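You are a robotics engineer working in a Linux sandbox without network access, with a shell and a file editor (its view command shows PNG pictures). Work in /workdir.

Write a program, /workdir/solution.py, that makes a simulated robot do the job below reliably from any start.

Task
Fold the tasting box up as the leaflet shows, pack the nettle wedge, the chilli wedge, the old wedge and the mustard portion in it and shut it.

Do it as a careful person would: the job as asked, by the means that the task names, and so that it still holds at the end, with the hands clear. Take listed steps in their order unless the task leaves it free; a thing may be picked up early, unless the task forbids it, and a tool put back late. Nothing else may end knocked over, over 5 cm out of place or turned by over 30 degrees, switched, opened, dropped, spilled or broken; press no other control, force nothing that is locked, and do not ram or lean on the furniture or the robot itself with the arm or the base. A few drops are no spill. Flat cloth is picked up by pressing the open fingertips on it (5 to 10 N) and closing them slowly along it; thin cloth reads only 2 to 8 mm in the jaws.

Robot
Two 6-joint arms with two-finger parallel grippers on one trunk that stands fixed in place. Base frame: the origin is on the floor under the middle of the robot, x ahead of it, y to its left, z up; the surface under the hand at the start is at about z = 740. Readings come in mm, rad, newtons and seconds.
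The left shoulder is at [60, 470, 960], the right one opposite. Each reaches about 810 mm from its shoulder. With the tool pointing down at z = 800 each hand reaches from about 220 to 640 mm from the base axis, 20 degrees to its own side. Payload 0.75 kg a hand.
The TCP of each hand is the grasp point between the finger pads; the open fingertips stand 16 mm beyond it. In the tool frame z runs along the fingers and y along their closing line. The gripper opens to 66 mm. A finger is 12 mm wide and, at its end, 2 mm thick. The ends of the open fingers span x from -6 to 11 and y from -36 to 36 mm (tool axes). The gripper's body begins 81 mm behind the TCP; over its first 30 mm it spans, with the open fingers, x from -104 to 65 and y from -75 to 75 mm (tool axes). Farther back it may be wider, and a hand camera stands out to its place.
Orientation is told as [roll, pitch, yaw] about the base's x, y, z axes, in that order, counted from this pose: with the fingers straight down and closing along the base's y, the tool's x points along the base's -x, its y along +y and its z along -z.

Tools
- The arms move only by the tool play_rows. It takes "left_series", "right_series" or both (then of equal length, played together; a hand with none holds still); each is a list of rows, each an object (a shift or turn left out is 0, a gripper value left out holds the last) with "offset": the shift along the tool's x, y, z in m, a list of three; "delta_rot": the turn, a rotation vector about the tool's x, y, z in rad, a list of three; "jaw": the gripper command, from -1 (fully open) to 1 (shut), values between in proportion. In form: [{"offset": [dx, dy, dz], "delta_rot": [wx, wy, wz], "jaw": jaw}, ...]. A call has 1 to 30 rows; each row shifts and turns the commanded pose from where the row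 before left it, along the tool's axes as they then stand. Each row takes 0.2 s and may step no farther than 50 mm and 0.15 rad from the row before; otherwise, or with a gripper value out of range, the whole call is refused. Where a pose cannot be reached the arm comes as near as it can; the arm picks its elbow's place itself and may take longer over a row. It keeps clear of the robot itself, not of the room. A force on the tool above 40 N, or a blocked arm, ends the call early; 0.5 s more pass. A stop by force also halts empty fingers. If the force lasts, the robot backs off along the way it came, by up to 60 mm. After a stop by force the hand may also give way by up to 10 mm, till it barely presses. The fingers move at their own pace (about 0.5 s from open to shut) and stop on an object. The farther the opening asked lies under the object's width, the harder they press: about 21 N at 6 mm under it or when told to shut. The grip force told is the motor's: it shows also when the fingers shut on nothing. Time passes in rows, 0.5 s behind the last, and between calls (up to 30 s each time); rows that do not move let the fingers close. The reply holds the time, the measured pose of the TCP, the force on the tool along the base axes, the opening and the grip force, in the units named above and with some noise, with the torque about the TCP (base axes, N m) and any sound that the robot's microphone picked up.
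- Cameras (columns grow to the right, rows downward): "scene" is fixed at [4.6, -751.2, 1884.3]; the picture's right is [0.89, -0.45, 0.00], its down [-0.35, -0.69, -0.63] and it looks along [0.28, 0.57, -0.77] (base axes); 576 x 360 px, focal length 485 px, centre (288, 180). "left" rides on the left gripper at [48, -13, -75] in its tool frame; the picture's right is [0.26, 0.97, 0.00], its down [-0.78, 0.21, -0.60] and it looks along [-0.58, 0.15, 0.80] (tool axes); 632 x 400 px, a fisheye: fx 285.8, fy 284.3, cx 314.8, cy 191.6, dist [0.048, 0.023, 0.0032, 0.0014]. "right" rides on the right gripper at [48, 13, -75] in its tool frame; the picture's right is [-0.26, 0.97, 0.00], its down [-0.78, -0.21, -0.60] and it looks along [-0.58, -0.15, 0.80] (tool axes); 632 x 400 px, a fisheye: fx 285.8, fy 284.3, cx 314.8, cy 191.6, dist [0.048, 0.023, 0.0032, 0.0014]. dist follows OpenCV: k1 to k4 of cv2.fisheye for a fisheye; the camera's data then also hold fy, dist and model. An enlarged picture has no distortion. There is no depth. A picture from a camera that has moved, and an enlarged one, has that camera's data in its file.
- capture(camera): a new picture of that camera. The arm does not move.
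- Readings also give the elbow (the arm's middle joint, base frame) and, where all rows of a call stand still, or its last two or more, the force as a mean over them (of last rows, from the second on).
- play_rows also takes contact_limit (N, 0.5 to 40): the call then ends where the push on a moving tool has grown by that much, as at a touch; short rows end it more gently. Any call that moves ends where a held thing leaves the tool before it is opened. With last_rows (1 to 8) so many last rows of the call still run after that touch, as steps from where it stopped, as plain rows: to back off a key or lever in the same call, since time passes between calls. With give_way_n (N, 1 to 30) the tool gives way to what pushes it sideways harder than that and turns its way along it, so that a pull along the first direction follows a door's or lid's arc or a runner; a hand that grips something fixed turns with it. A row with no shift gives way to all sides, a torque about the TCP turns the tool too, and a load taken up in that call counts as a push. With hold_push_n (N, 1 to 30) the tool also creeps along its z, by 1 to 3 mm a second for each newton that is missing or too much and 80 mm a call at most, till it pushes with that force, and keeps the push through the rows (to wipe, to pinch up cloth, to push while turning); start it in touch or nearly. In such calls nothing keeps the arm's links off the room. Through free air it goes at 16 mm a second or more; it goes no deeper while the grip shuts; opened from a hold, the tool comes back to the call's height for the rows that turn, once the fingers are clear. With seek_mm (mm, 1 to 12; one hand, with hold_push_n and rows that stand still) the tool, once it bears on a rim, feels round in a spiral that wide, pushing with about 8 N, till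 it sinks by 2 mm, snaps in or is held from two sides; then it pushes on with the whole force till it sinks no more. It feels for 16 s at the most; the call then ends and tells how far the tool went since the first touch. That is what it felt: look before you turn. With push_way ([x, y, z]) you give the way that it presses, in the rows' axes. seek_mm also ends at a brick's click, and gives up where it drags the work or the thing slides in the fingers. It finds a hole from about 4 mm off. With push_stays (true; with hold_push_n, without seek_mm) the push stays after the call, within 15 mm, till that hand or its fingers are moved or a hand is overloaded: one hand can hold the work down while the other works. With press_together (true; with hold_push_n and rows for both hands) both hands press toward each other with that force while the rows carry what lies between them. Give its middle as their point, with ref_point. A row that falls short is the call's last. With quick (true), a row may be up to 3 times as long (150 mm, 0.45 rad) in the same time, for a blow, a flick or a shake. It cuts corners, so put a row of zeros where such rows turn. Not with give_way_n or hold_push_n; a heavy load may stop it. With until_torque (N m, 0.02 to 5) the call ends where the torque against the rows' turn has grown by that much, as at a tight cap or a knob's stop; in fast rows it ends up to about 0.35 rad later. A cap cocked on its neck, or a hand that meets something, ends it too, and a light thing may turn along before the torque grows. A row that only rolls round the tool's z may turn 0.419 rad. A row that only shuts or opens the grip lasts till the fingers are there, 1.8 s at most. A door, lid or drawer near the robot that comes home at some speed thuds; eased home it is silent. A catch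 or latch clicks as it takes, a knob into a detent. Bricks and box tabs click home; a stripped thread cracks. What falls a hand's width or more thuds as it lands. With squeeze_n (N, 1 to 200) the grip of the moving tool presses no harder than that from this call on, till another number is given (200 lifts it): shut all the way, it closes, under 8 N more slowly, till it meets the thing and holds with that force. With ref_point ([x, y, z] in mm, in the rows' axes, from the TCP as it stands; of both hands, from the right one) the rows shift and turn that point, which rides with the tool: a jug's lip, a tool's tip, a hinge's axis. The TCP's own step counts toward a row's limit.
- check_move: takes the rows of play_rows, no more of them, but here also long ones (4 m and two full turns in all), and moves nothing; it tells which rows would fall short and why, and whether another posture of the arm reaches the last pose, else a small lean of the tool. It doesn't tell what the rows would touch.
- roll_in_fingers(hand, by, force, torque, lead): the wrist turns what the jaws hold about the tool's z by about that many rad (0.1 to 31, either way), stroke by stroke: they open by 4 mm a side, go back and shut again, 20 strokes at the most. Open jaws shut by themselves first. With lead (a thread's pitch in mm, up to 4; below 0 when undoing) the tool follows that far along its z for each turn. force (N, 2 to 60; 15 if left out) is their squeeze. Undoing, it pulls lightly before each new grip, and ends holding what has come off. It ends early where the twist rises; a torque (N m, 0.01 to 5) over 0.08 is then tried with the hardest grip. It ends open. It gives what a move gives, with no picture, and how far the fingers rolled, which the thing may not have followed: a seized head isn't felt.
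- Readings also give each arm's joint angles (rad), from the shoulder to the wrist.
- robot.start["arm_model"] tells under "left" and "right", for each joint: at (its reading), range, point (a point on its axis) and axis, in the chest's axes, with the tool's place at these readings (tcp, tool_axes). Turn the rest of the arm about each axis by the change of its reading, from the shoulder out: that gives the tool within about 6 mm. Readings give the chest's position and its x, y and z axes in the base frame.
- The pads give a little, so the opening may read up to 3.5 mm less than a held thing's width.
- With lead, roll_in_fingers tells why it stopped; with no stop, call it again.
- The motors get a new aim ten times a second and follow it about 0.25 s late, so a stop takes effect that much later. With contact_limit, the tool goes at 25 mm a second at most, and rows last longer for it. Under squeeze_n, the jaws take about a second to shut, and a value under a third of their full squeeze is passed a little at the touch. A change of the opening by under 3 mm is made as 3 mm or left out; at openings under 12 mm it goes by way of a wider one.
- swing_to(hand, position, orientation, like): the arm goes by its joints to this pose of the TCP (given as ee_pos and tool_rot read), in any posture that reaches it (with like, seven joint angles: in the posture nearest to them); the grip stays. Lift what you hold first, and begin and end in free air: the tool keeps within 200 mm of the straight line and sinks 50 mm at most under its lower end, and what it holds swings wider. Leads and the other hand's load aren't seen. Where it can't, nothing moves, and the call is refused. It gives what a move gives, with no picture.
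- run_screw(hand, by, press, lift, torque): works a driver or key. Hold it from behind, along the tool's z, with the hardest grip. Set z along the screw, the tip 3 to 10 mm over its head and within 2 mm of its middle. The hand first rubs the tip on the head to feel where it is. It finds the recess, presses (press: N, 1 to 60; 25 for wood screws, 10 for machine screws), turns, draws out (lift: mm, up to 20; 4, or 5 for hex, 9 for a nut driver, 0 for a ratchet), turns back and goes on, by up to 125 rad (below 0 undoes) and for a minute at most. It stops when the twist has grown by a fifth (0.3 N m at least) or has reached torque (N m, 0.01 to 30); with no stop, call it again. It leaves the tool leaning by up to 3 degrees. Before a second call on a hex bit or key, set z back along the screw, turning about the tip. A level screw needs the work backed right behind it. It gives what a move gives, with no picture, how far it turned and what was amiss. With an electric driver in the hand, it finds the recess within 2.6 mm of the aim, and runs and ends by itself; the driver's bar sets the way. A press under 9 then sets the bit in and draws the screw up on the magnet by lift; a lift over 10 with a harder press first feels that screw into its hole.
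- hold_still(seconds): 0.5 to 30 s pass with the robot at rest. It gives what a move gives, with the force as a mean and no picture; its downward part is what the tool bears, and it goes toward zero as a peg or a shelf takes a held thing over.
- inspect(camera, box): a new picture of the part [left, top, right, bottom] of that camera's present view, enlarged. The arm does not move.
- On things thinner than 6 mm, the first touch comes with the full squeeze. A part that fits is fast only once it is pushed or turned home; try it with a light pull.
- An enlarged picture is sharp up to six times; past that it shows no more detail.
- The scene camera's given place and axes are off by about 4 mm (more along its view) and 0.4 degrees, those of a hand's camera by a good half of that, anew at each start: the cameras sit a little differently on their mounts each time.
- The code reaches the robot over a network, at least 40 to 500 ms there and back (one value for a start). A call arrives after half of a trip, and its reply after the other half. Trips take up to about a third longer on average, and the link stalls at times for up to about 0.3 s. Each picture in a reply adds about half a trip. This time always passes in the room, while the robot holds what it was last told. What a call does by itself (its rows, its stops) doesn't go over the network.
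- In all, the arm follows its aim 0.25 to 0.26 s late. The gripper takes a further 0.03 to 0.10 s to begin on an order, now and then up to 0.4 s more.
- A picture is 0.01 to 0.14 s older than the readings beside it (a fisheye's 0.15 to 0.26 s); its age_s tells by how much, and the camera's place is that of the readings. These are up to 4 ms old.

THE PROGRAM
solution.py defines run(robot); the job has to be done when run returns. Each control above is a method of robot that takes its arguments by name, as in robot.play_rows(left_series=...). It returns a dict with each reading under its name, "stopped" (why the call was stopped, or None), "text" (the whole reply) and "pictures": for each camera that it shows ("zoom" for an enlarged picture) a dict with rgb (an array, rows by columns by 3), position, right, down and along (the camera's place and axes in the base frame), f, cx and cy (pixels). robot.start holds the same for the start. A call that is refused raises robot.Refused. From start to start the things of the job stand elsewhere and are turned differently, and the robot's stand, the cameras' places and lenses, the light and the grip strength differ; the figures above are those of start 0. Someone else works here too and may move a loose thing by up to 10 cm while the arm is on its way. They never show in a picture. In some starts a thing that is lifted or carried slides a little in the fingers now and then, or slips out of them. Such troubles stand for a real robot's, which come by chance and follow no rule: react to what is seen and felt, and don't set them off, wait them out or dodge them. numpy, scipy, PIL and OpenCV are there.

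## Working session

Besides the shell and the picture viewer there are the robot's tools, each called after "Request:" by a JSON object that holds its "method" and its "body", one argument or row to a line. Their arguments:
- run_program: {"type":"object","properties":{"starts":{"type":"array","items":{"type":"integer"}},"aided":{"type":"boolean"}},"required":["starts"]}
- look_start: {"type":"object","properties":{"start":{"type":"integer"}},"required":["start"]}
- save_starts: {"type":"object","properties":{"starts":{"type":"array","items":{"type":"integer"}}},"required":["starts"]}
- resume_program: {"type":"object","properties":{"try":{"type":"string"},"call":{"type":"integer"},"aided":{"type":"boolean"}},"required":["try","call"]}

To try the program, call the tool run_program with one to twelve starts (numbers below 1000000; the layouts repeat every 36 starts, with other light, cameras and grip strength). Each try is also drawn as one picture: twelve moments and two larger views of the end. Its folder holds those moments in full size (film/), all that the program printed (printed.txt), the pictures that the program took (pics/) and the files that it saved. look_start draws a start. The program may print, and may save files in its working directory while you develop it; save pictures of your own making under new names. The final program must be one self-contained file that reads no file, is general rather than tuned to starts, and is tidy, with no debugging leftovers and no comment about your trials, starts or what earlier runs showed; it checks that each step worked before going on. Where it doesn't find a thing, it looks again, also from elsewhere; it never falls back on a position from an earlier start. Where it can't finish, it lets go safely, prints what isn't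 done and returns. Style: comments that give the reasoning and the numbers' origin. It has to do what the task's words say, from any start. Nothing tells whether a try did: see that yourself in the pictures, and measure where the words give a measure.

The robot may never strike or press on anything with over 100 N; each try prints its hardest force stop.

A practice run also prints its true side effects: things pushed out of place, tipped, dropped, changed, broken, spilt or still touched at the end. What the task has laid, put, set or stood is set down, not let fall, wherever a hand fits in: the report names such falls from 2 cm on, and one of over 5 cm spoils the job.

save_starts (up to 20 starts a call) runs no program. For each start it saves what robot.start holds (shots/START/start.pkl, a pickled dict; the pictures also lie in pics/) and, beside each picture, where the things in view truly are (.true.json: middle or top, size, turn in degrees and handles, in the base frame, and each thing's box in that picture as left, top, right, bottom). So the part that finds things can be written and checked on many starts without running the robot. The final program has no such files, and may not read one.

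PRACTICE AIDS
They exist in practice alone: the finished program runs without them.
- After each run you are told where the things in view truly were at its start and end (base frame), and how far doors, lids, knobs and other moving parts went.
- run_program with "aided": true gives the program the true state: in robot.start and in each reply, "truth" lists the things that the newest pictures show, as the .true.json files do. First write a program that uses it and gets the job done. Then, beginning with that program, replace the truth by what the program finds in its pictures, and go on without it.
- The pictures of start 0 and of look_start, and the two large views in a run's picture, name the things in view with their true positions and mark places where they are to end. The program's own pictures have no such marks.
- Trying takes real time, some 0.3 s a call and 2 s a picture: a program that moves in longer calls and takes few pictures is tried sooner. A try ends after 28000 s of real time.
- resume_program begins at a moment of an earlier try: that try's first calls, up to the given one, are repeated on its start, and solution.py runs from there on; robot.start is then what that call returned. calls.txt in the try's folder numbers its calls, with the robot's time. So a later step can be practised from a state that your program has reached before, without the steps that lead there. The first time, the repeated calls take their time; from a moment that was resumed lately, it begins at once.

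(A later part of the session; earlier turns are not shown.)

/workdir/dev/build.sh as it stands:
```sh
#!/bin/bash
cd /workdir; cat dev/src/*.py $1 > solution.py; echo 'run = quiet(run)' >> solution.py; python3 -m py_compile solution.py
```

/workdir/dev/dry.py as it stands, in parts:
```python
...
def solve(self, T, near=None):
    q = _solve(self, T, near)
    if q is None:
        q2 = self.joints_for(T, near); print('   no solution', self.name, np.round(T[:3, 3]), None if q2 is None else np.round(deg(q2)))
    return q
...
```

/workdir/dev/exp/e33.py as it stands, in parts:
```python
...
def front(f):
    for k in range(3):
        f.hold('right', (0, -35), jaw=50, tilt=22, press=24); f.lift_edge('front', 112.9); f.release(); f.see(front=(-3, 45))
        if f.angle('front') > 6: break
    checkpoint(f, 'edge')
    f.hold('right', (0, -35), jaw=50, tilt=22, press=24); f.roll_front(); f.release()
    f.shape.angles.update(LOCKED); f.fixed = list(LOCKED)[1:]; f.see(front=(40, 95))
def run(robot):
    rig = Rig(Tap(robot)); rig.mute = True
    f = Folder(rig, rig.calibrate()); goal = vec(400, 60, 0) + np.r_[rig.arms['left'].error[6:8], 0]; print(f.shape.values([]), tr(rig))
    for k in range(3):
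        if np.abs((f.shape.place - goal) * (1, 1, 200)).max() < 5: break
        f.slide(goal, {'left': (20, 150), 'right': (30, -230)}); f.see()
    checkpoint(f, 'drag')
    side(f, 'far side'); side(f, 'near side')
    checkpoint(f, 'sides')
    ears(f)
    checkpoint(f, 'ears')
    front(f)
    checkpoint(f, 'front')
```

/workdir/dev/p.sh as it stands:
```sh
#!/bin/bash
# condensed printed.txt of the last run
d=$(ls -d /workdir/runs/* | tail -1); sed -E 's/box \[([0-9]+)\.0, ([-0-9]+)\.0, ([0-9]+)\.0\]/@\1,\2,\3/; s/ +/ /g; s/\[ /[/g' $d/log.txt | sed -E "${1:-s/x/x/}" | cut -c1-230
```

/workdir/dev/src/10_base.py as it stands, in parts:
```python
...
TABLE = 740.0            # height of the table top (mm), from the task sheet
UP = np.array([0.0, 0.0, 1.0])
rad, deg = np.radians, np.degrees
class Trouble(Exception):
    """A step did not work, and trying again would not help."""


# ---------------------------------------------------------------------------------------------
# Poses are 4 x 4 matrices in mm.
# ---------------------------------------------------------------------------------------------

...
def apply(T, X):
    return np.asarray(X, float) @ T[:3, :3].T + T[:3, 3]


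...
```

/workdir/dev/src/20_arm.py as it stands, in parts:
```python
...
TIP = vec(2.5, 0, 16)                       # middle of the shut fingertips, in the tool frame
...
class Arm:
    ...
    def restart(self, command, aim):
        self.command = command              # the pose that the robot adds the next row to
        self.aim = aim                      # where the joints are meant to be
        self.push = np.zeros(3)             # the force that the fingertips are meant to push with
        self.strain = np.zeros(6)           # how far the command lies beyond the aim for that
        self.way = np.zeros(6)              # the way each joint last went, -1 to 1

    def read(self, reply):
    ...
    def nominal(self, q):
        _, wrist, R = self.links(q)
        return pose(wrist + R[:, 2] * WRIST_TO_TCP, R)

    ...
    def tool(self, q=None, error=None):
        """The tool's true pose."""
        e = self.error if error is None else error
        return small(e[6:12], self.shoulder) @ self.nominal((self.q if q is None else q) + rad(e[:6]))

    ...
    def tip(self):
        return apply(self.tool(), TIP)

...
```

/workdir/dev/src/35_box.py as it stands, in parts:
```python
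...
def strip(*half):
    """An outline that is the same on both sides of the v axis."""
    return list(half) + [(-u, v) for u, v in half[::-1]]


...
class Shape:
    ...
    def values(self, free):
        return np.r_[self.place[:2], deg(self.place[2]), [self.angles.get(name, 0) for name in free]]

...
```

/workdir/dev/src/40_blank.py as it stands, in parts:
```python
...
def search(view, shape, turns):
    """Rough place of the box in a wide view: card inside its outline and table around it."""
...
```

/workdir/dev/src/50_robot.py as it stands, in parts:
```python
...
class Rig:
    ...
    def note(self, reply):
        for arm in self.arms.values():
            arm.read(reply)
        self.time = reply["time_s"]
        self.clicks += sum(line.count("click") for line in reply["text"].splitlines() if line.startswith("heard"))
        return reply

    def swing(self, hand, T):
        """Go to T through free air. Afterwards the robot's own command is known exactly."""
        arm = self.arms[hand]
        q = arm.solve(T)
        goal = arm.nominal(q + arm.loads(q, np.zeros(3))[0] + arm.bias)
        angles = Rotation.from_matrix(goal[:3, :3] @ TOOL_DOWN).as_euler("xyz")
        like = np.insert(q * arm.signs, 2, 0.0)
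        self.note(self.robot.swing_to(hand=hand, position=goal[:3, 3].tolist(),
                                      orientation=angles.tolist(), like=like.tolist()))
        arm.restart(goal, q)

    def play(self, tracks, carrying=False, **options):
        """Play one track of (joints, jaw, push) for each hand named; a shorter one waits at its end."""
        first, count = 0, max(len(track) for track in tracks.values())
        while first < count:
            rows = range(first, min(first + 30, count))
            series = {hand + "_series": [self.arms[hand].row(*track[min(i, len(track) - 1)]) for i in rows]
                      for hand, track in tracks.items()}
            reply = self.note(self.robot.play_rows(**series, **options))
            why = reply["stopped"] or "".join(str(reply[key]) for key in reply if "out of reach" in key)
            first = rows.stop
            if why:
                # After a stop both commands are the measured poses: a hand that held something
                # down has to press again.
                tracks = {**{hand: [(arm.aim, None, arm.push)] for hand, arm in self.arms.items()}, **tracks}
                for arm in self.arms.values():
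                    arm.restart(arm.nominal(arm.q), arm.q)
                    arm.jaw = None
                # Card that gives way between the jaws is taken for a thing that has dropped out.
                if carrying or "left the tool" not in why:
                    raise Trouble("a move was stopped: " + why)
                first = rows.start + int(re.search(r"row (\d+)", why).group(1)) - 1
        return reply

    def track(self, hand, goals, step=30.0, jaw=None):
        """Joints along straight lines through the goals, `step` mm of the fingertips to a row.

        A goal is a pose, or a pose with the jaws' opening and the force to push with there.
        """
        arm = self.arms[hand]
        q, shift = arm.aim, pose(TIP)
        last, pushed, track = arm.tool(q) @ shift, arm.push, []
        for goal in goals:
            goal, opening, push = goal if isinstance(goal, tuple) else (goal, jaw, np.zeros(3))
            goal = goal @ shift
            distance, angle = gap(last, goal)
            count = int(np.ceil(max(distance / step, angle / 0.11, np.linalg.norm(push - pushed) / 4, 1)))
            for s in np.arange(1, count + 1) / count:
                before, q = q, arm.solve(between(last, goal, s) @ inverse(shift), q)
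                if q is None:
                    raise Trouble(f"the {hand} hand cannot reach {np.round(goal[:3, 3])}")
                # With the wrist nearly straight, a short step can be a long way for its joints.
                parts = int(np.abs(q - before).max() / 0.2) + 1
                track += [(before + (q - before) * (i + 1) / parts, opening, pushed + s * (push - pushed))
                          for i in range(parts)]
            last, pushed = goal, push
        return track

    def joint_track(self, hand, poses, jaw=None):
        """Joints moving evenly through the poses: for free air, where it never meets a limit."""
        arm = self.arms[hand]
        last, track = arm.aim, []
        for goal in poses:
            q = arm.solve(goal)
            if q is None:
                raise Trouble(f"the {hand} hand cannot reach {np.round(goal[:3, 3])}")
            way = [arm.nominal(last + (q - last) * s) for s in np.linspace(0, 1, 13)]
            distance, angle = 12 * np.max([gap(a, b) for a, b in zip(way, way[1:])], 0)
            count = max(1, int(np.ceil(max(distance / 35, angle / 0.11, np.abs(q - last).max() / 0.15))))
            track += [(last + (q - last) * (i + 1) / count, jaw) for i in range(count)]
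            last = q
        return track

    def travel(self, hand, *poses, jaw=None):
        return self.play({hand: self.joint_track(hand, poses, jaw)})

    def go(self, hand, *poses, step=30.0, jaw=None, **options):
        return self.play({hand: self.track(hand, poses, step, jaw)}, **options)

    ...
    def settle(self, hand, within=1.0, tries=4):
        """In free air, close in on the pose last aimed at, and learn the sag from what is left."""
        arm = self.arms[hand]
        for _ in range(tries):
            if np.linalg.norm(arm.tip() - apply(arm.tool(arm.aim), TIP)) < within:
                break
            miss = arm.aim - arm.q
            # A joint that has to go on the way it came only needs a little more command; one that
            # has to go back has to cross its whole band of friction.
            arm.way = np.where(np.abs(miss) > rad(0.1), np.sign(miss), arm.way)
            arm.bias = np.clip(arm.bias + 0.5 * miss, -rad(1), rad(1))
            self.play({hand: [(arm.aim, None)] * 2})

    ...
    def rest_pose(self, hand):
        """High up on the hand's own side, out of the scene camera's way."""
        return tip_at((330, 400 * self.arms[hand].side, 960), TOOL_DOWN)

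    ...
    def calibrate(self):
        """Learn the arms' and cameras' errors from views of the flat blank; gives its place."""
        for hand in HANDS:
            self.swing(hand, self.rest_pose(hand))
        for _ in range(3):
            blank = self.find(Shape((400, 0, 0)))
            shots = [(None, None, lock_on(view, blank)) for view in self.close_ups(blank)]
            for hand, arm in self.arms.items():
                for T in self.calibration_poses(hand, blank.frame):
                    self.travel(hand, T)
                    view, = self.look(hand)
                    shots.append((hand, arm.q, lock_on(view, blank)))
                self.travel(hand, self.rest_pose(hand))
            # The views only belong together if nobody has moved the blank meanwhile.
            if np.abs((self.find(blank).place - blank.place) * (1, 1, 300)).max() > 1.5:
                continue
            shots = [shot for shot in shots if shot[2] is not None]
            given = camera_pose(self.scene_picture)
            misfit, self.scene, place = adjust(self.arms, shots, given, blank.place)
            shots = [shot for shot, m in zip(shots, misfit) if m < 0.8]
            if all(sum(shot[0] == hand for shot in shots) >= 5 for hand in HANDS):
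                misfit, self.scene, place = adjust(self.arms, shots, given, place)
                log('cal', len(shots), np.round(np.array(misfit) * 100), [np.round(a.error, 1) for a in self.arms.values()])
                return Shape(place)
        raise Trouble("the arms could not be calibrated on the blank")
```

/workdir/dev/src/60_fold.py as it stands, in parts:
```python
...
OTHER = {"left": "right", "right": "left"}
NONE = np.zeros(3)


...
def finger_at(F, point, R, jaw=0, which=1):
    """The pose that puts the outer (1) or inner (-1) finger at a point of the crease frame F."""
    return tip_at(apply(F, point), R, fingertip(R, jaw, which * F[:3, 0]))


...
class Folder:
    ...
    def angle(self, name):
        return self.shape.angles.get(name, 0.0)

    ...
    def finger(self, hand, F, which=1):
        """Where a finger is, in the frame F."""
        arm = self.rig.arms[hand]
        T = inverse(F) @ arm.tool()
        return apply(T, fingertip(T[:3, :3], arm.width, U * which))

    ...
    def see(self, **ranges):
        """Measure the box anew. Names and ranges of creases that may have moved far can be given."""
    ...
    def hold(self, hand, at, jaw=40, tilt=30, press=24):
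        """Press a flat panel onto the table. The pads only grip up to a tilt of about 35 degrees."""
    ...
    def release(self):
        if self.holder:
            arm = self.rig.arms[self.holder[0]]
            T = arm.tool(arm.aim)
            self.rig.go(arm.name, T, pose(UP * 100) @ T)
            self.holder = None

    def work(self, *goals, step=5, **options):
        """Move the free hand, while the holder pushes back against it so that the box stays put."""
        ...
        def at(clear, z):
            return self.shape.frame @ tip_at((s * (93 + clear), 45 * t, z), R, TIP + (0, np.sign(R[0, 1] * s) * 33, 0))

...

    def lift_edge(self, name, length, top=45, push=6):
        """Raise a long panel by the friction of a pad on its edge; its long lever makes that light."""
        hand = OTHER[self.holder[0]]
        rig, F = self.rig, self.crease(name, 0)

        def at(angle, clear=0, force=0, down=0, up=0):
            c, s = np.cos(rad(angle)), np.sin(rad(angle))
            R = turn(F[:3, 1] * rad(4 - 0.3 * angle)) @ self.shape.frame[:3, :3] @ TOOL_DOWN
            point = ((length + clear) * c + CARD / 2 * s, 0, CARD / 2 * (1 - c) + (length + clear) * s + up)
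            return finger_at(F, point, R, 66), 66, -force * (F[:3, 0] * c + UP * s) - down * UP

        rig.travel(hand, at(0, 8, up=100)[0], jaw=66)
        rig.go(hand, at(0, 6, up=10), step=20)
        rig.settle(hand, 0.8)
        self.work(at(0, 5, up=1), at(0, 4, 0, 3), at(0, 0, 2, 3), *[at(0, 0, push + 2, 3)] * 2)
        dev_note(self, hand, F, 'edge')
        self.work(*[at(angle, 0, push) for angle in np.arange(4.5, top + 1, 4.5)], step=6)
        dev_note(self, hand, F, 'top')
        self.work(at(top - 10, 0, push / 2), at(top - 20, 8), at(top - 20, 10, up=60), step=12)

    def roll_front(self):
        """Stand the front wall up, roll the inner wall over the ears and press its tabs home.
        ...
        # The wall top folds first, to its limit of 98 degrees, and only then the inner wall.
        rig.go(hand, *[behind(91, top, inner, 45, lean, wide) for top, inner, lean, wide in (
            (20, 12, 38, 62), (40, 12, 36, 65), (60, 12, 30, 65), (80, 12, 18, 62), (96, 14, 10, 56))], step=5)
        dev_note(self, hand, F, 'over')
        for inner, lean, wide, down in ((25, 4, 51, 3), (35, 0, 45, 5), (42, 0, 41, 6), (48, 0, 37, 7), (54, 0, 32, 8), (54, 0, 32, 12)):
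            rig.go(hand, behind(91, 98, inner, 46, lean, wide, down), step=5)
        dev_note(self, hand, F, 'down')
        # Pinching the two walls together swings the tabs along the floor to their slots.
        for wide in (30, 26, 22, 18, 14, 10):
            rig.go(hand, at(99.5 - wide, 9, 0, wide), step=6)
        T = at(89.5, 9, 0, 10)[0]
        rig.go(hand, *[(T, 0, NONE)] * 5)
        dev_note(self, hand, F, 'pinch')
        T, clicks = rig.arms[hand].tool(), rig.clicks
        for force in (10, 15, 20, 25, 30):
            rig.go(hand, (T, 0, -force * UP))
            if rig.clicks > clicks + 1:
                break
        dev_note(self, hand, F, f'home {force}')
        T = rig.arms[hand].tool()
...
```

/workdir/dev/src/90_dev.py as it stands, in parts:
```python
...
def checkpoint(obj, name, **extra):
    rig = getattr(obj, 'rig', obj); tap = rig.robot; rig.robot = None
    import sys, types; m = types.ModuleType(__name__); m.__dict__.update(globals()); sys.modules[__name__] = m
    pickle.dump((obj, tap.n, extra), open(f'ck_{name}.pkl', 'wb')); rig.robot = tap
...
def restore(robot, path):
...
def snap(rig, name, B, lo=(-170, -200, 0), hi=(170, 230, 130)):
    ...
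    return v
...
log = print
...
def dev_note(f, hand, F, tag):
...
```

```bash
cd /workdir; python3 - <<'E'
p='dev/src/60_fold.py'; s=open(p).read()
s=s.replace("def lift_edge(self, name, length, top=45, push=6):","def lift_edge(self, name, length, top=45, push=8):")
s=s.replace("rad(4 - 0.3 * angle)","rad(10 - 0.35 * angle)")
s=s.replace("""        rig.travel(hand, at(0, 8, up=100)[0], jaw=66)
        rig.go(hand, at(0, 6, up=10), step=20)
        rig.settle(hand, 0.8)
        self.work(at(0, 5, up=1), at(0, 4, 0, 3), at(0, 0, 2, 3), *[at(0, 0, push + 2, 3)] * 2)
""","""        rig.travel(hand, at(0, 12, up=100)[0], jaw=66)
        rig.go(hand, at(0, 10, up=10), step=20)
        rig.settle(hand, 0.8)
        self.work(at(0, 9, up=1), at(0, 7, 0, 3), at(0, 0, 2, 3), *[at(0, 0, push, 3)] * 2)
""")
s=s.replace("at(top - 20, 8), at(top - 20, 10, up=60)","at(top - 20, 12), at(top - 20, 14, up=60)")
open(p,'w').write(s)
s=open('dev/exp/e33.py').read()
s=s[:s.index('def run(')].replace("112.9","109.5").replace("    checkpoint(f, 'edge')\n","    checkpoint(f, 'edge')\n    if f.angle('front') < 6: raise Trouble('flat')\n")
open('dev/src/70_job.py','w').write(s)
E
cat > dev/exp/e35.py <<'E'
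def run(robot):
    f, ex = restore(robot, open('/workdir/dev/which').read().strip()); rig = f.rig; rig.mute = True
    front(f); checkpoint(f, 'front'); snap(rig, 'front', f.shape.frame)
E
echo /workdir/runs/062_start12/ck_ears.pkl > dev/which; dev/build.sh dev/exp/e35.py
```

```text
(no output)
```

Request:
{"method": "resume_program", "body": {
  "try": "062_start12",
  "call": 255,
  "aided": true
}}

```text
start 12: the program ran to its end; ended at 613 s after 71 calls; force stops 0; side effects: none; picture: runs/064_start12/film.png
truly, at the start (base frame, mm): tasting box middle [476.0, 30.0, 741.0], turned -176.0 degrees; nettle wedge middle [631.0, 374.0, 752.0], turned 144.0 degrees; tasting box inside top [476.0, 28.0, 743.0], turned -176.0 degrees; chilli wedge middle [477.0, 384.0, 752.0], turned 13.0 degrees; old wedge middle [637.0, -422.0, 752.0], turned 125.0 degrees; mustard portion middle [459.0, -405.0, 752.0], turned -174.0 degrees; tasting box right front ear middle [349.0, 143.0, 741.0], turned to -0.0 degrees (shut 90.0, open 0.0); tasting box wall top middle [464.0, 182.0, 741.0], turned to -0.0 degrees (shut 90.0, open 0.0); tasting box right back ear middle [367.0, -101.0, 741.0], turned to 0.0 degrees (shut 90.0, open 0.0); tasting box inner wall middle [462.0, 212.0, 741.0], turned to -0.0 degrees (shut 90.0, open 0.0); tasting box front wall middle [466.0, 153.0, 741.0], turned to -0.0 degrees (shut 90.0, open 0.0); tasting box right lid wing middle [386.0, -222.0, 741.0], turned to 0.0 degrees (shut 90.0, open 0.0); tasting box right side middle [358.0, 21.0, 741.0], turned to 0.0 degrees (shut 90.0, open 0.0); tasting box back wall middle [485.0, -93.0, 741.0], turned to -0.0 degrees (shut 90.0, open 0.0); tasting box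 lid middle [494.0, -211.0, 741.0], turned to 0.0 degrees (shut 90.0, open 0.0); tasting box left front ear middle [584.0, 161.0, 741.0], turned to -0.0 degrees (shut 90.0, open 0.0)
truly, at the end (base frame, mm): tasting box middle [406.0, 50.0, 742.0], turned -179.0 degrees; nettle wedge middle [631.0, 374.0, 752.0], turned 144.0 degrees; tasting box inside top [406.0, 48.0, 743.0], turned -179.0 degrees; chilli wedge middle [477.0, 384.0, 752.0], turned 13.0 degrees; old wedge middle [637.0, -422.0, 752.0], turned 125.0 degrees; mustard portion middle [459.0, -405.0, 752.0], turned -174.0 degrees; tasting box inner wall middle [405.0, 153.0, 799.0], turned to 49.6 degrees (shut 90.0, open 0.0); tasting box wall top middle [405.0, 179.0, 786.0], turned to 57.1 degrees (shut 90.0, open 0.0); tasting box right front ear middle [343.0, 144.0, 768.0], turned to 87.4 degrees (shut 90.0, open 0.0); tasting box front wall middle [405.0, 163.0, 762.0], turned to 51.5 degrees (shut 90.0, open 0.0); tasting box right back ear middle [345.0, -47.0, 768.0], turned to 82.5 degrees (shut 90.0, open 0.0); tasting box left front ear middle [468.0, 146.0, 768.0], turned to 86.7 degrees (shut 90.0, open 0.0); tasting box left back ear middle [470.0, -45.0, 768.0], turned to 85.5 degrees (shut 90.0, open 0.0); tasting box back wall middle [407.0, -73.0, 741.0], turned to -0.0 degrees (shut 90.0, open 0.0); tasting box right side middle [314.0, 49.0, 768.0], turned to 90.0 degrees (shut 90.0, open 0.0); tasting box lid middle [408.0, -191.0, 741.0], turned to 0.0 degrees (shut 90.0, open 0.0)
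truly, parts that move: tasting box right front ear turns from 90 (shut) to 0 (open) degrees: -0 at the start, -0 to 93.1 on the way, 87.4 at the end; tasting box wall top turns from 90 (shut) to 0 (open) degrees: -0 at the start, -0.4 to 97.5 on the way, 57.1 at the end; tasting box right back ear turns from 90 (shut) to 0 (open) degrees: 0 at the start, 0 to 82.6 on the way, 82.5 at the end; tasting box inner wall turns from 90 (shut) to 0 (open) degrees: -0 at the start, -0.5 to 83.5 on the way, 49.6 at the end; tasting box front wall turns from 90 (shut) to 0 (open) degrees: -0 at the start, -0 to 90.5 on the way, 51.5 at the end; tasting box right lid wing turns from 90 (shut) to 0 (open) degrees: 0 at the start, 0 to 0 on the way, 0 at the end; tasting box right side turns from 90 (shut) to 0 (open) degrees: 0 at the start, 0 to 90.3 on the way, 90 at the end; tasting box back wall turns from 90 (shut) to 0 (open) degrees: -0 at the start, -0 to -0 on the way, -0 at the end
SEE 325 [400.2  51.    0.6] n394 fS=91(89) fBE=85(86) nS=90(90) nBE=87(82) FW=51(52) box [406.0, 50.0, 742.0] 1 t0 nS
CHECKPOINT front call 325
```

```bash
cd /workdir; dev/p.sh
```

```text
 edge: in(45.2,12.2) out(110.2,1.0) g0 F[-10.1 -2.8 -7.1] fFE=86 nBE=83
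 top: in(2.0,70.1) out(67.7,76.3) g0 F[-1.4 -3. -4.2] fFE=86 nBE=83
SEE 271 [398.7 54.1 1. ] n452 fS=91(89) fFE=89(86) fBE=85(86) nS=90(90) nFE=82(83) nBE=88(83) FW=-1(1) @405,53,742 1 t0 nS
 edge: in(43.9,12.0) out(108.9,0.6) g0 F[-8.6 -1.6 -5.1] fFE=86 nBE=82
 top: in(11.2,69.3) out(76.8,76.0) g0 F[-4.4 0.2 -3.2] fFE=86 nBE=82 FW=33 WT=13 IW=12
SEE 287 [398.8 53. 1.1] n452 fS=91(89) fFE=88(86) fBE=85(86) nS=89(89) nFE=81(83) nBE=88(82) FW=9(10) @405,53,742 1 t0 nS
CHECKPOINT edge call 287
 up: in(-7.4,102.8) out(42.0,63.9) g0 F[-3.3 -2.2 -1.4] fS=88 nFE=90 nBE=82 FW=89 WT=7 IW=7
 over: in(-50.5,42.8) out(4.5,32.7) g0 F[-1.3 -0.5 -3.3] nFE=93 nBE=82 FW=90 WT=93 IW=12
 call 299 play_rows [] stopped in row 1 (left hand): the held thing left the tool; the commanded pose is now the measured one
 call 301 play_rows [] stopped in row 1 (left hand): the held thing left the tool; the commanded pose is now the measured one
 call 303 play_rows [] stopped in row 1 (left hand): the held thing left the tool; the commanded pose is now the measured one
 down: in(-30.9,19.4) out(-0.4,19.2) g2 F[-1.8 -1. -18.4] nFE=90 nBE=82 FW=90 WT=98 IW=51
 call 307 play_rows [] stopped in row 1 (left hand): the held thing left the tool; the commanded pose is now the measured one
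 call 309 play_rows [] stopped in row 1 (left hand): the held thing left the tool; the commanded pose is now the measured one
 pinch: in(-19.0,20.1) out(-1.2,19.8) g24 F[1.5 0.5 -9.1] nFE=90 nBE=82 FW=89 WT=84 IW=81
 home 30: in(-18.8,19.6) out(-1.5,19.4) g22 F[0.4 0.2 -29.3] nFE=90 nBE=82 FW=89 WT=83 IW=84
SEE 325 [400.2 51. 0.6] n394 fS=91(89) fBE=85(86) nS=90(90) nBE=87(82) FW=51(52) @406,50,742 1 t0 nS
CHECKPOINT front call 325
```

```bash
cd /workdir; python3 - <<'E'
p='dev/src/60_fold.py'; s=open(p).read()
s=s.replace("def lift_edge(self, name, length, top=45, push=8):","def lift_edge(self, name, length, top=42, push=10):")
s=s.replace("rad(10 - 0.35 * angle)","rad(np.interp(angle, (0, 22, 42), (8, -16, -22)))")
s=s.replace("return finger_at(F, point, R, 66), 66, -force * (F[:3, 0] * c + UP * s) - down * UP","return finger_at(F, point, R, 34), 34, -force * (F[:3, 0] * c + UP * s) - down * UP")
s=s.replace("rig.travel(hand, at(0, 12, up=100)[0], jaw=66)","rig.travel(hand, at(0, 12, up=100)[0], jaw=34)")
s=s.replace("for angle in np.arange(4.5, top + 1, 4.5)], step=6)","for angle in np.linspace(0, top, 9)[1:]], step=10)")
s=s.replace("""        for wide in (30, 26, 22, 18, 14, 10):
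            rig.go(hand, at(99.5 - wide, 9, 0, wide), step=6)
        T = at(89.5, 9, 0, 10)[0]
""","""        # Any push downward would jam them there, so the hand pulls up a little instead.
        height = self.finger(hand, F)[2]
        for wide in (30, 26, 22, 18, 14, 10):
            rig.go(hand, at(99 - wide, height, 0, wide, -2), step=6)
            dev_note(self, hand, F, f'w{wide}')
        T = at(88, height, 0, 10)[0]
""")
open(p,'w').write(s)
E
dev/build.sh dev/exp/e35.py
```

```text
(no output)
```

Request:
{"method": "resume_program", "body": {
  "try": "062_start12",
  "call": 255,
  "aided": true
}}

```text
start 12: the program ran to its end; ended at 610 s after 73 calls; force stops 0; side effects: none; picture: runs/065_start12/film.png
truly, at the start (base frame, mm): tasting box middle [476.0, 30.0, 741.0], turned -176.0 degrees; nettle wedge middle [631.0, 374.0, 752.0], turned 144.0 degrees; tasting box inside top [476.0, 28.0, 743.0], turned -176.0 degrees; chilli wedge middle [477.0, 384.0, 752.0], turned 13.0 degrees; old wedge middle [637.0, -422.0, 752.0], turned 125.0 degrees; mustard portion middle [459.0, -405.0, 752.0], turned -174.0 degrees; tasting box right front ear middle [349.0, 143.0, 741.0], turned to -0.0 degrees (shut 90.0, open 0.0); tasting box wall top middle [464.0, 182.0, 741.0], turned to -0.0 degrees (shut 90.0, open 0.0); tasting box right back ear middle [367.0, -101.0, 741.0], turned to 0.0 degrees (shut 90.0, open 0.0); tasting box inner wall middle [462.0, 212.0, 741.0], turned to -0.0 degrees (shut 90.0, open 0.0); tasting box front wall middle [466.0, 153.0, 741.0], turned to -0.0 degrees (shut 90.0, open 0.0); tasting box right lid wing middle [386.0, -222.0, 741.0], turned to 0.0 degrees (shut 90.0, open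 0.0); tasting box right side middle [358.0, 21.0, 741.0], turned to 0.0 degrees (shut 90.0, open 0.0); tasting box back wall middle [485.0, -93.0, 741.0], turned to -0.0 degrees (shut 90.0, open 0.0); tasting box lid middle [494.0, -211.0, 741.0], turned to 0.0 degrees (shut 90.0, open 0.0); tasting box left front ear middle [584.0, 161.0, 741.0], turned to -0.0 degrees (shut 90.0, open 0.0)
truly, at the end (base frame, mm): tasting box middle [404.0, 47.0, 742.0], turned -179.0 degrees; nettle wedge middle [631.0, 374.0, 752.0], turned 144.0 degrees; tasting box inside top [404.0, 45.0, 743.0], turned -179.0 degrees; chilli wedge middle [477.0, 384.0, 752.0], turned 13.0 degrees; old wedge middle [637.0, -422.0, 752.0], turned 125.0 degrees; mustard portion middle [459.0, -405.0, 752.0], turned -174.0 degrees; tasting box wall top middle [403.0, 141.0, 796.0], turned to 69.7 degrees (shut 90.0, open 0.0); tasting box inner wall middle [403.0, 137.0, 771.0], turned to 108.4 degrees (shut 90.0, open 0.0); tasting box front wall middle [403.0, 144.0, 768.0], turned to 89.8 degrees (shut 90.0, open 0.0); tasting box right back ear middle [343.0, -51.0, 768.0], turned to 82.4 degrees (shut 90.0, open 0.0); tasting box right front ear middle [341.0, 140.0, 768.0], turned to 89.6 degrees (shut 90.0, open 0.0); tasting box left back ear middle [468.0, -48.0, 768.0], turned to 85.4 degrees (shut 90.0, open 0.0); tasting box left front ear middle [465.0, 141.0, 768.0], turned to 89.6 degrees (shut 90.0, open 0.0); tasting box back wall middle [406.0, -76.0, 742.0], turned to 0.0 degrees (shut 90.0, open 0.0); tasting box right side middle [313.0, 46.0, 768.0], turned to 90.1 degrees (shut 90.0, open 0.0); tasting box lid middle [407.0, -194.0, 742.0], turned to -0.0 degrees (shut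 90.0, open 0.0)
truly, parts that move: tasting box right front ear turns from 90 (shut) to 0 (open) degrees: -0 at the start, -0 to 92.8 on the way, 89.6 at the end; tasting box wall top turns from 90 (shut) to 0 (open) degrees: -0 at the start, -0 to 97.6 on the way, 69.7 at the end; tasting box right back ear turns from 90 (shut) to 0 (open) degrees: 0 at the start, 0 to 82.6 on the way, 82.4 at the end; tasting box inner wall turns from 90 (shut) to 0 (open) degrees: -0 at the start, -0.2 to 109.4 on the way, 108.4 at the end; tasting box front wall turns from 90 (shut) to 0 (open) degrees: -0 at the start, -0 to 90.5 on the way, 89.8 at the end; tasting box right lid wing turns from 90 (shut) to 0 (open) degrees: 0 at the start, 0 to 0 on the way, 0 at the end; tasting box right side turns from 90 (shut) to 0 (open) degrees: 0 at the start, 0 to 90.3 on the way, 90.1 at the end; tasting box back wall turns from 90 (shut) to 0 (open) degrees: -0 at the start, -0 to 0.3 on the way, 0 at the end
SEE 327 [398.7  48.2   0.7] n446 fS=92(90) fBE=85(85) nS=90(90) nBE=88(82) FW=93(90) box [404.0, 47.0, 742.0] 1 t0 nS
CHECKPOINT front call 327
```

```bash
cd /workdir; dev/p.sh
```

```text
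 edge: in(74.1,6.0) out(109.9,0.9) g8 F[-10.6 -1.6 -5.8] fFE=86 nBE=83
 top: in(34.4,59.1) out(66.2,71.3) g0 F[-0.2 -2.4 -4. ] fFE=86 nBE=83
SEE 272 [398.7 53.3 1. ] n489 fS=91(89) fFE=88(86) fBE=86(86) nS=90(90) nFE=81(83) nBE=88(83) FW=1(1) @405,53,741 1 t0 nS
 edge: in(71.1,5.9) out(106.5,0.7) g6 F[-8.4 -0.9 -4.2] nBE=82
 top: in(45.5,59.8) out(77.6,72.6) g2 F[-5. -0.2 -5.1] nBE=82 FW=30 WT=13 IW=12
SEE 291 [398.5 49.8 1. ] n467 fS=91(89) fFE=87(86) fBE=84(86) nS=89(89) nFE=80(83) nBE=88(82) FW=8(9) @404,50,742 1 t0 nS
CHECKPOINT edge call 291
 up: in(-8.3,103.5) out(41.1,64.6) g0 F[-1.1 0.1 -0.1] fS=88 nFE=90 nBE=82 FW=89 WT=8 IW=7
 over: in(-50.1,41.8) out(4.9,31.9) g0 F[-0.1 1. -1.2] nFE=93 fFE=90 nBE=82 FW=90 WT=94 IW=12
 down: in(-28.4,8.7) out(2.3,8.9) g2 F[1.3 1.3 -6.5] nFE=90 nBE=82 FW=90 WT=97 IW=59
 w30: in(-28.4,11.2) out(0.6,11.1) g4 F[-0.4 -0.7 -0.6] nFE=90 nBE=82 FW=89 WT=96 IW=59
 call 309 play_rows [] stopped in row 1 (left hand): the held thing left the tool; the commanded pose is now the measured one
 w26: in(-24.8,11.6) out(0.2,11.6) g7 F[-0.6 -1.2 -1.3] nFE=90 nBE=82 FW=89 WT=96 IW=63
 w22: in(-23.7,11.9) out(-0.2,11.8) g12 F[0.7 -0.5 -0.7] nFE=90 nBE=82 FW=89 WT=92 IW=69
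 w18: in(-20.0,13.1) out(-0.3,13.0) g14 F[0.2 -1. -2.3] nFE=90 nBE=82 FW=89 WT=83 IW=83
 call 313 play_rows [] stopped in row 1 (left hand): the held thing left the tool; the commanded pose is now the measured one
 w14: in(-15.3,19.4) out(-0.9,19.3) g0 F[-2.2 -1.7 -9.4] nFE=90 nBE=82 FW=90 WT=69 IW=109
 w10: in(-11.6,21.1) out(-1.0,21.0) g0 F[-2.5 -1.7 -11.1] nFE=90 nBE=82 FW=90 WT=69 IW=109
 pinch: in(-10.2,20.9) out(-2.0,20.8) g33 F[-3.3 -2.2 -13.5] nFE=90 nBE=82 FW=90 WT=71 IW=109
 home 30: in(-9.9,20.4) out(-1.7,20.4) g33 F[0.1 0. -29.5] nFE=90 nBE=82 FW=90 WT=71 IW=109
SEE 327 [398.7 48.2 0.7] n446 fS=92(90) fBE=85(85) nS=90(90) nBE=88(82) FW=93(90) @404,47,742 1 t0 nS
CHECKPOINT front call 327
```

```bash
cd /workdir; ls runs/065_start12 | head -20; sed -n '306,320p' runs/065_start12/calls.txt | cut -c1-400
```

```text
calls.txt
ck_edge.pkl
ck_front.pkl
film
film.png
log.txt
pics
printed.txt
see_0272.pkl
see_0291.pkl
see_0327.pkl
snap_0328.png
solution.py
306 576.8 s play_rows
307 577.6 s play_rows
308 579.6 s play_rows
309 580.9 s play_rows
310 581.7 s play_rows
311 583.1 s play_rows
312 584.4 s play_rows
313 586.1 s play_rows
314 586.9 s play_rows
315 588.2 s play_rows
316 589.9 s play_rows
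317 591.1 s play_rows
318 592.1 s play_rows
319 593.1 s play_rows
320 594.1 s play_rows
```

```bash
cd /workdir; python3 - <<'E'
p='dev/src/50_robot.py'; s=open(p).read()
s=s.replace('''    def swing(self, hand, T):
        """Go to T through free air. Afterwards the robot's own command is known exactly."""
        arm = self.arms[hand]
        q = arm.solve(T)
''','''    def swing(self, hand, q):
        """Go to the joints q through free air. Afterwards the robot's own command is known exactly."""
        arm = self.arms[hand]
''')
s=s.replace("self.swing(hand, self.rest_pose(hand))","self.swing(hand, self.arms[hand].solve(self.rest_pose(hand)))")
s=s.replace('''                # After a stop both commands are the measured poses: a hand that held something
                # down has to press again.
                tracks = {**{hand: [(arm.aim, None, arm.push)] for hand, arm in self.arms.items()}, **tracks}
                for arm in self.arms.values():
                    arm.restart(arm.nominal(arm.q), arm.q)
                    arm.jaw = None
''','''                # A stop leaves both commands somewhere near the measured poses, so they are set
                # anew; a hand that held something down then has to press again.
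                tracks = {**{hand: [(arm.aim, None, arm.push)] for hand, arm in self.arms.items()}, **tracks}
                for hand, arm in self.arms.items():
                    t0, p0 = self.time, arm.tip()
                    self.swing(hand, arm.q)
                    log('    anchor', hand, round(self.time - t0, 1), arm.tip() - p0)
                    arm.jaw = None
''')
open(p,'w').write(s)
E
cat > dev/exp/e35.py <<'E'
def run(robot):
    f, ex = restore(robot, '/workdir/runs/065_start12/ck_edge.pkl'); rig = f.rig; rig.mute = True
    f.hold('right', (0, -35), jaw=50, tilt=22, press=24); f.roll_front(); f.release()
    f.shape.angles.update(LOCKED); f.fixed = list(LOCKED)[1:]; f.see(front=(40, 95))
    print([a.tip() - apply(a.tool(a.aim), TIP) for a in rig.arms.values()])
    checkpoint(f, 'front'); snap(rig, 'front', f.shape.frame)
E
dev/build.sh dev/exp/e35.py
```

```text
(no output)
```

Request:
{"method": "resume_program", "body": {
  "try": "065_start12",
  "call": 291,
  "aided": true
}}

```text
start 12: the program ran to its end; ended at 586 s after 23 calls; force stops 0; side effects: wj box front is still touched; wj box inner is still touched; picture: runs/066_start12/film.png
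truly, at the start (base frame, mm): tasting box middle [476.0, 30.0, 741.0], turned -176.0 degrees; nettle wedge middle [631.0, 374.0, 752.0], turned 144.0 degrees; tasting box inside top [476.0, 28.0, 743.0], turned -176.0 degrees; chilli wedge middle [477.0, 384.0, 752.0], turned 13.0 degrees; old wedge middle [637.0, -422.0, 752.0], turned 125.0 degrees; mustard portion middle [459.0, -405.0, 752.0], turned -174.0 degrees; tasting box right front ear middle [349.0, 143.0, 741.0], turned to -0.0 degrees (shut 90.0, open 0.0); tasting box wall top middle [464.0, 182.0, 741.0], turned to -0.0 degrees (shut 90.0, open 0.0); tasting box right back ear middle [367.0, -101.0, 741.0], turned to 0.0 degrees (shut 90.0, open 0.0); tasting box inner wall middle [462.0, 212.0, 741.0], turned to -0.0 degrees (shut 90.0, open 0.0); tasting box front wall middle [466.0, 153.0, 741.0], turned to -0.0 degrees (shut 90.0, open 0.0); tasting box right lid wing middle [386.0, -222.0, 741.0], turned to 0.0 degrees (shut 90.0, open 0.0); tasting box right side middle [358.0, 21.0, 741.0], turned to 0.0 degrees (shut 90.0, open 0.0); tasting box back wall middle [485.0, -93.0, 741.0], turned to -0.0 degrees (shut 90.0, open 0.0); tasting box lid middle [494.0, -211.0, 741.0], turned to 0.0 degrees (shut 90.0, open 0.0); tasting box left front ear middle [584.0, 161.0, 741.0], turned to -0.0 degrees (shut 90.0, open 0.0)
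truly, at the end (base frame, mm): tasting box middle [405.0, 48.0, 742.0], turned -179.0 degrees; nettle wedge middle [631.0, 374.0, 752.0], turned 144.0 degrees; tasting box inside top [405.0, 47.0, 744.0], turned -179.0 degrees; chilli wedge middle [477.0, 384.0, 752.0], turned 13.0 degrees; old wedge middle [637.0, -422.0, 752.0], turned 125.0 degrees; mustard portion middle [459.0, -405.0, 752.0], turned -174.0 degrees; tasting box inner wall middle [404.0, 130.0, 771.0], turned to 64.1 degrees (shut 90.0, open 0.0); tasting box front wall middle [404.0, 145.0, 770.0], turned to 88.9 degrees (shut 90.0, open 0.0); tasting box wall top middle [404.0, 142.0, 796.0], turned to 96.0 degrees (shut 90.0, open 0.0); tasting box left front ear middle [466.0, 142.0, 769.0], turned to 89.6 degrees (shut 90.0, open 0.0); tasting box right front ear middle [341.0, 141.0, 769.0], turned to 89.6 degrees (shut 90.0, open 0.0); tasting box left back ear middle [468.0, -47.0, 768.0], turned to 85.4 degrees (shut 90.0, open 0.0); tasting box right back ear middle [343.0, -50.0, 768.0], turned to 82.4 degrees (shut 90.0, open 0.0); tasting box back wall middle [406.0, -75.0, 742.0], turned to 0.4 degrees (shut 90.0, open 0.0); tasting box right side middle [313.0, 47.0, 769.0], turned to 90.1 degrees (shut 90.0, open 0.0); tasting box left side middle [496.0, 49.0, 769.0], turned to 90.0 degrees (shut 90.0, open 0.0)
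truly, parts that move: tasting box right front ear turns from 90 (shut) to 0 (open) degrees: -0 at the start, -0 to 92.8 on the way, 89.6 at the end; tasting box wall top turns from 90 (shut) to 0 (open) degrees: -0 at the start, -0 to 97.5 on the way, 96 at the end; tasting box right back ear turns from 90 (shut) to 0 (open) degrees: 0 at the start, 0 to 82.6 on the way, 82.4 at the end; tasting box inner wall turns from 90 (shut) to 0 (open) degrees: -0 at the start, -0.2 to 64.1 on the way, 64.1 at the end; tasting box front wall turns from 90 (shut) to 0 (open) degrees: -0 at the start, -0 to 90.5 on the way, 88.9 at the end; tasting box right lid wing turns from 90 (shut) to 0 (open) degrees: 0 at the start, 0 to 0 on the way, 0 at the end; tasting box right side turns from 90 (shut) to 0 (open) degrees: 0 at the start, 0 to 90.3 on the way, 90.1 at the end; tasting box back wall turns from 90 (shut) to 0 (open) degrees: -0 at the start, -0 to 0.4 on the way, 0.4 at the end
EXC Refused('row 1 steps farther than a row can; nothing moved') [('run', 1343), ('roll_front', 1142), ('go', 743), ('_checked', 1303), ('play', 682), ('call', 1210), ('call', 67), ('_answer', 53)]
```

```bash
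cd /workdir; dev/p.sh
```

```text
 up: in(-7.7,103.5) out(41.7,64.6) g0 F[-1.9 -0.5 -0.7] fS=88 nFE=90 nBE=82 FW=89 WT=8 IW=7
 over: in(-49.8,42.7) out(5.1,32.6) g0 F[-0.8 0.7 -2.3] nFE=93 fFE=90 nBE=82 FW=90 WT=94 IW=13
 down: in(-29.2,8.2) out(3.9,8.4) g1 F[1.3 1.3 -6. ] nFE=90 nBE=82 FW=90 WT=97 IW=59
 w30: in(-28.8,10.6) out(0.5,10.4) g4 F[0.1 -0.2 -0. ] nFE=90 nBE=82 FW=89 WT=96 IW=60
 call 311 play_rows [] stopped in row 1 (left hand): the held thing left the tool; the commanded pose is now the measured one
 anchor left 0.8 [-0.1 0.4 1.3]
 anchor right 0.8 [0.2 0.4 0.6]
EXC Refused('row 1 steps farther than a row can; nothing moved') [('run', 1343), ('roll_front', 1142), ('go', 743), ('_checked', 1303), ('play', 682), ('call', 1210), ('call', 67), ('_answer', 53)]
```

```bash
cd /workdir; python3 - <<'E'
p='dev/src/50_robot.py'; s=open(p).read()
a=s.index('    def play(self'); b=s.index('    def track(self')
s=s[:a]+'''    def play(self, tracks, carrying=False, **options):
        """Play one track of (joints, jaw, push) for each hand named; a shorter one waits at its end."""
        stops = 0
        while True:
            count = max(len(track) for track in tracks.values())
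            tracks = {hand: track + track[-1:] * (count - len(track)) for hand, track in tracks.items()}
            series = {hand + "_series": [self.arms[hand].row(*step) for step in track[:30]]
                      for hand, track in tracks.items()}
            reply = self.note(self.robot.play_rows(**series, **options))
            why = reply["stopped"] or "".join(str(reply[key]) for key in reply if "out of reach" in key)
            if not why and count <= 30:
                return reply
            if not why:
                tracks = {hand: track[30:] for hand, track in tracks.items()}
                continue
            # A stop leaves both commands somewhere near the measured poses, so they are set anew.
            held = {hand: [(arm.aim, None, arm.push)] for hand, arm in self.arms.items()}
            for hand, arm in self.arms.items():
                self.swing(hand, arm.q)
                arm.jaw = None
            # Card that gives way between the jaws is taken for a thing that has dropped out.
            stops += 1
            if carrying or "left the tool" not in why or stops > 8:
                raise Stopped(why)
            row = int(re.search(r"row (\\d+)", why).group(1)) - 1
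            rest = {**held, **{hand: track[row:] for hand, track in tracks.items()}}
            tracks = {hand: [(self.arms[hand].q, None, track[0][2] * share) for share in (0.35, 0.7)] + track
                      for hand, track in rest.items()}

'''+s[b:]
s=s.replace("track += [(last + (q - last) * (i + 1) / count, jaw) for i in range(count)]","track += [(last + (q - last) * (i + 1) / count, jaw, NONE) for i in range(count)]")
s=s.replace("self.play({hand: [(arm.aim, None)] * 2})","self.play({hand: [(arm.aim, None, NONE)] * 2})")
open(p,'w').write(s)
p='dev/src/10_base.py'; s=open(p).read()
s=s.replace("UP = np.array([0.0, 0.0, 1.0])","UP, NONE = np.array([0.0, 0.0, 1.0]), np.zeros(3)")
s=s.replace('''would not help."""
''','''would not help."""


class Stopped(Trouble):
    """The robot ended a move early."""
''')
open(p,'w').write(s)
p='dev/src/60_fold.py'; s=open(p).read()
s=s.replace("NONE = np.zeros(3)\n","")
open(p,'w').write(s)
E
dev/build.sh dev/exp/e35.py
```

```text
(no output)
```

Request:
{"method": "resume_program", "body": {
  "try": "065_start12",
  "call": 291,
  "aided": true
}}

```text
start 12: the program ran to its end; ended at 616 s after 43 calls; force stops 0; side effects: none; picture: runs/067_start12/film.png
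truly, at the start (base frame, mm): tasting box middle [476.0, 30.0, 741.0], turned -176.0 degrees; nettle wedge middle [631.0, 374.0, 752.0], turned 144.0 degrees; tasting box inside top [476.0, 28.0, 743.0], turned -176.0 degrees; chilli wedge middle [477.0, 384.0, 752.0], turned 13.0 degrees; old wedge middle [637.0, -422.0, 752.0], turned 125.0 degrees; mustard portion middle [459.0, -405.0, 752.0], turned -174.0 degrees; tasting box right front ear middle [349.0, 143.0, 741.0], turned to -0.0 degrees (shut 90.0, open 0.0); tasting box wall top middle [464.0, 182.0, 741.0], turned to -0.0 degrees (shut 90.0, open 0.0); tasting box right back ear middle [367.0, -101.0, 741.0], turned to 0.0 degrees (shut 90.0, open 0.0); tasting box inner wall middle [462.0, 212.0, 741.0], turned to -0.0 degrees (shut 90.0, open 0.0); tasting box front wall middle [466.0, 153.0, 741.0], turned to -0.0 degrees (shut 90.0, open 0.0); tasting box right lid wing middle [386.0, -222.0, 741.0], turned to 0.0 degrees (shut 90.0, open 0.0); tasting box right side middle [358.0, 21.0, 741.0], turned to 0.0 degrees (shut 90.0, open 0.0); tasting box back wall middle [485.0, -93.0, 741.0], turned to -0.0 degrees (shut 90.0, open 0.0); tasting box lid middle [494.0, -211.0, 741.0], turned to 0.0 degrees (shut 90.0, open 0.0); tasting box left front ear middle [584.0, 161.0, 741.0], turned to -0.0 degrees (shut 90.0, open 0.0)
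truly, at the end (base frame, mm): tasting box middle [405.0, 48.0, 742.0], turned -179.0 degrees; nettle wedge middle [631.0, 374.0, 752.0], turned 144.0 degrees; tasting box inside top [405.0, 46.0, 743.0], turned -179.0 degrees; chilli wedge middle [477.0, 384.0, 752.0], turned 13.0 degrees; old wedge middle [637.0, -422.0, 752.0], turned 125.0 degrees; mustard portion middle [459.0, -405.0, 752.0], turned -174.0 degrees; tasting box wall top middle [404.0, 141.0, 795.0], turned to 81.2 degrees (shut 90.0, open 0.0); tasting box front wall middle [404.0, 144.0, 768.0], turned to 89.5 degrees (shut 90.0, open 0.0); tasting box inner wall middle [404.0, 137.0, 769.0], turned to 97.9 degrees (shut 90.0, open 0.0); tasting box right back ear middle [344.0, -50.0, 768.0], turned to 82.4 degrees (shut 90.0, open 0.0); tasting box right front ear middle [342.0, 140.0, 768.0], turned to 89.6 degrees (shut 90.0, open 0.0); tasting box left back ear middle [469.0, -47.0, 768.0], turned to 85.4 degrees (shut 90.0, open 0.0); tasting box left front ear middle [466.0, 142.0, 768.0], turned to 89.6 degrees (shut 90.0, open 0.0); tasting box back wall middle [407.0, -76.0, 741.0], turned to -0.0 degrees (shut 90.0, open 0.0); tasting box right side middle [314.0, 46.0, 768.0], turned to 90.1 degrees (shut 90.0, open 0.0); tasting box lid middle [409.0, -194.0, 741.0], turned to 0.0 degrees (shut 90.0, open 0.0)
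truly, parts that move: tasting box right front ear turns from 90 (shut) to 0 (open) degrees: -0 at the start, -0 to 92.8 on the way, 89.6 at the end; tasting box wall top turns from 90 (shut) to 0 (open) degrees: -0 at the start, -0 to 97.6 on the way, 81.2 at the end; tasting box right back ear turns from 90 (shut) to 0 (open) degrees: 0 at the start, 0 to 82.4 on the way, 82.4 at the end; tasting box inner wall turns from 90 (shut) to 0 (open) degrees: -0 at the start, -0 to 103.8 on the way, 97.9 at the end; tasting box front wall turns from 90 (shut) to 0 (open) degrees: -0 at the start, -0 to 90.5 on the way, 89.5 at the end; tasting box right lid wing turns from 90 (shut) to 0 (open) degrees: 0 at the start, 0 to 0 on the way, 0 at the end; tasting box right side turns from 90 (shut) to 0 (open) degrees: 0 at the start, 0 to 90.1 on the way, 90.1 at the end; tasting box back wall turns from 90 (shut) to 0 (open) degrees: -0 at the start, -0 to 0.6 on the way, -0 at the end
SEE 333 [399.4  48.4   0.9] n469 fS=92(90) fBE=85(85) nS=90(90) nBE=87(82) FW=92(90) box [405.0, 48.0, 742.0] 1 t0 nS
[array([ 0.8, -0.5,  2.6]), array([-1.4,  1.4,  2. ])]
CHECKPOINT front call 333
```

```bash
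cd /workdir; dev/p.sh
```

```text
 up: in(-8.0,103.5) out(41.3,64.4) g0 F[-1.6 -0.4 -0.5] fS=88 nFE=90 nBE=82 FW=89 WT=8 IW=7
 over: in(-50.0,42.9) out(5.2,32.7) g0 F[-0.8 0.8 -2.4] nFE=93 fFE=90 nBE=82 FW=90 WT=93 IW=13
 down: in(-28.0,7.2) out(4.6,7.5) g1 F[1. 1.3 -5.3] nFE=90 nBE=82 FW=90 WT=97 IW=61
 w30: in(-29.7,7.6) out(0.8,7.6) g2 F[1. 0. 2.4] nFE=90 nBE=82 FW=89 WT=97 IW=59
 w26: in(-25.3,7.7) out(0.6,7.5) g6 F[0.9 0.1 2.3] nFE=90 nBE=82 FW=89 WT=95 IW=65
 w22: in(-22.5,8.3) out(0.3,8.2) g8 F[1.2 0.1 1.9] nFE=90 nBE=82 FW=89 WT=87 IW=76
 w18: in(-18.9,8.2) out(0.3,8.2) g7 F[1.5 0.3 2.2] nFE=90 nBE=82 FW=89 WT=79 IW=89
 call 314 play_rows [] stopped in row 1 (left hand): the held thing left the tool; the commanded pose is now the measured one
 w14: in(-14.3,10.0) out(-0.9,10.0) g8 F[0.5 -0.8 -0.5] nFE=90 nBE=82 FW=90 WT=71 IW=104
 call 318 play_rows [] stopped in row 1 (left hand): the held thing left the tool; the commanded pose is now the measured one
 call 321 play_rows ['heard: click, click'] None
 w10: in(-11.3,12.6) out(-1.2,12.5) g1 F[1.1 0.7 -1.8] nFE=90 nBE=82 FW=90 WT=80 IW=99
 pinch: in(-10.2,12.2) out(-1.8,12.2) g27 F[0.3 0.4 -3.9] nFE=90 nBE=82 FW=90 WT=81 IW=99
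 home 30: in(-10.3,11.7) out(-1.9,11.7) g27 F[0.5 0.4 -29. ] nFE=90 nBE=82 FW=90 WT=81 IW=99
SEE 333 [399.4 48.4 0.9] n469 fS=92(90) fBE=85(85) nS=90(90) nBE=87(82) FW=92(90) @405,48,742 1 t0 nS
[array([0.8, -0.5, 2.6]), array([-1.4, 1.4, 2. ])]
CHECKPOINT front call 333
```

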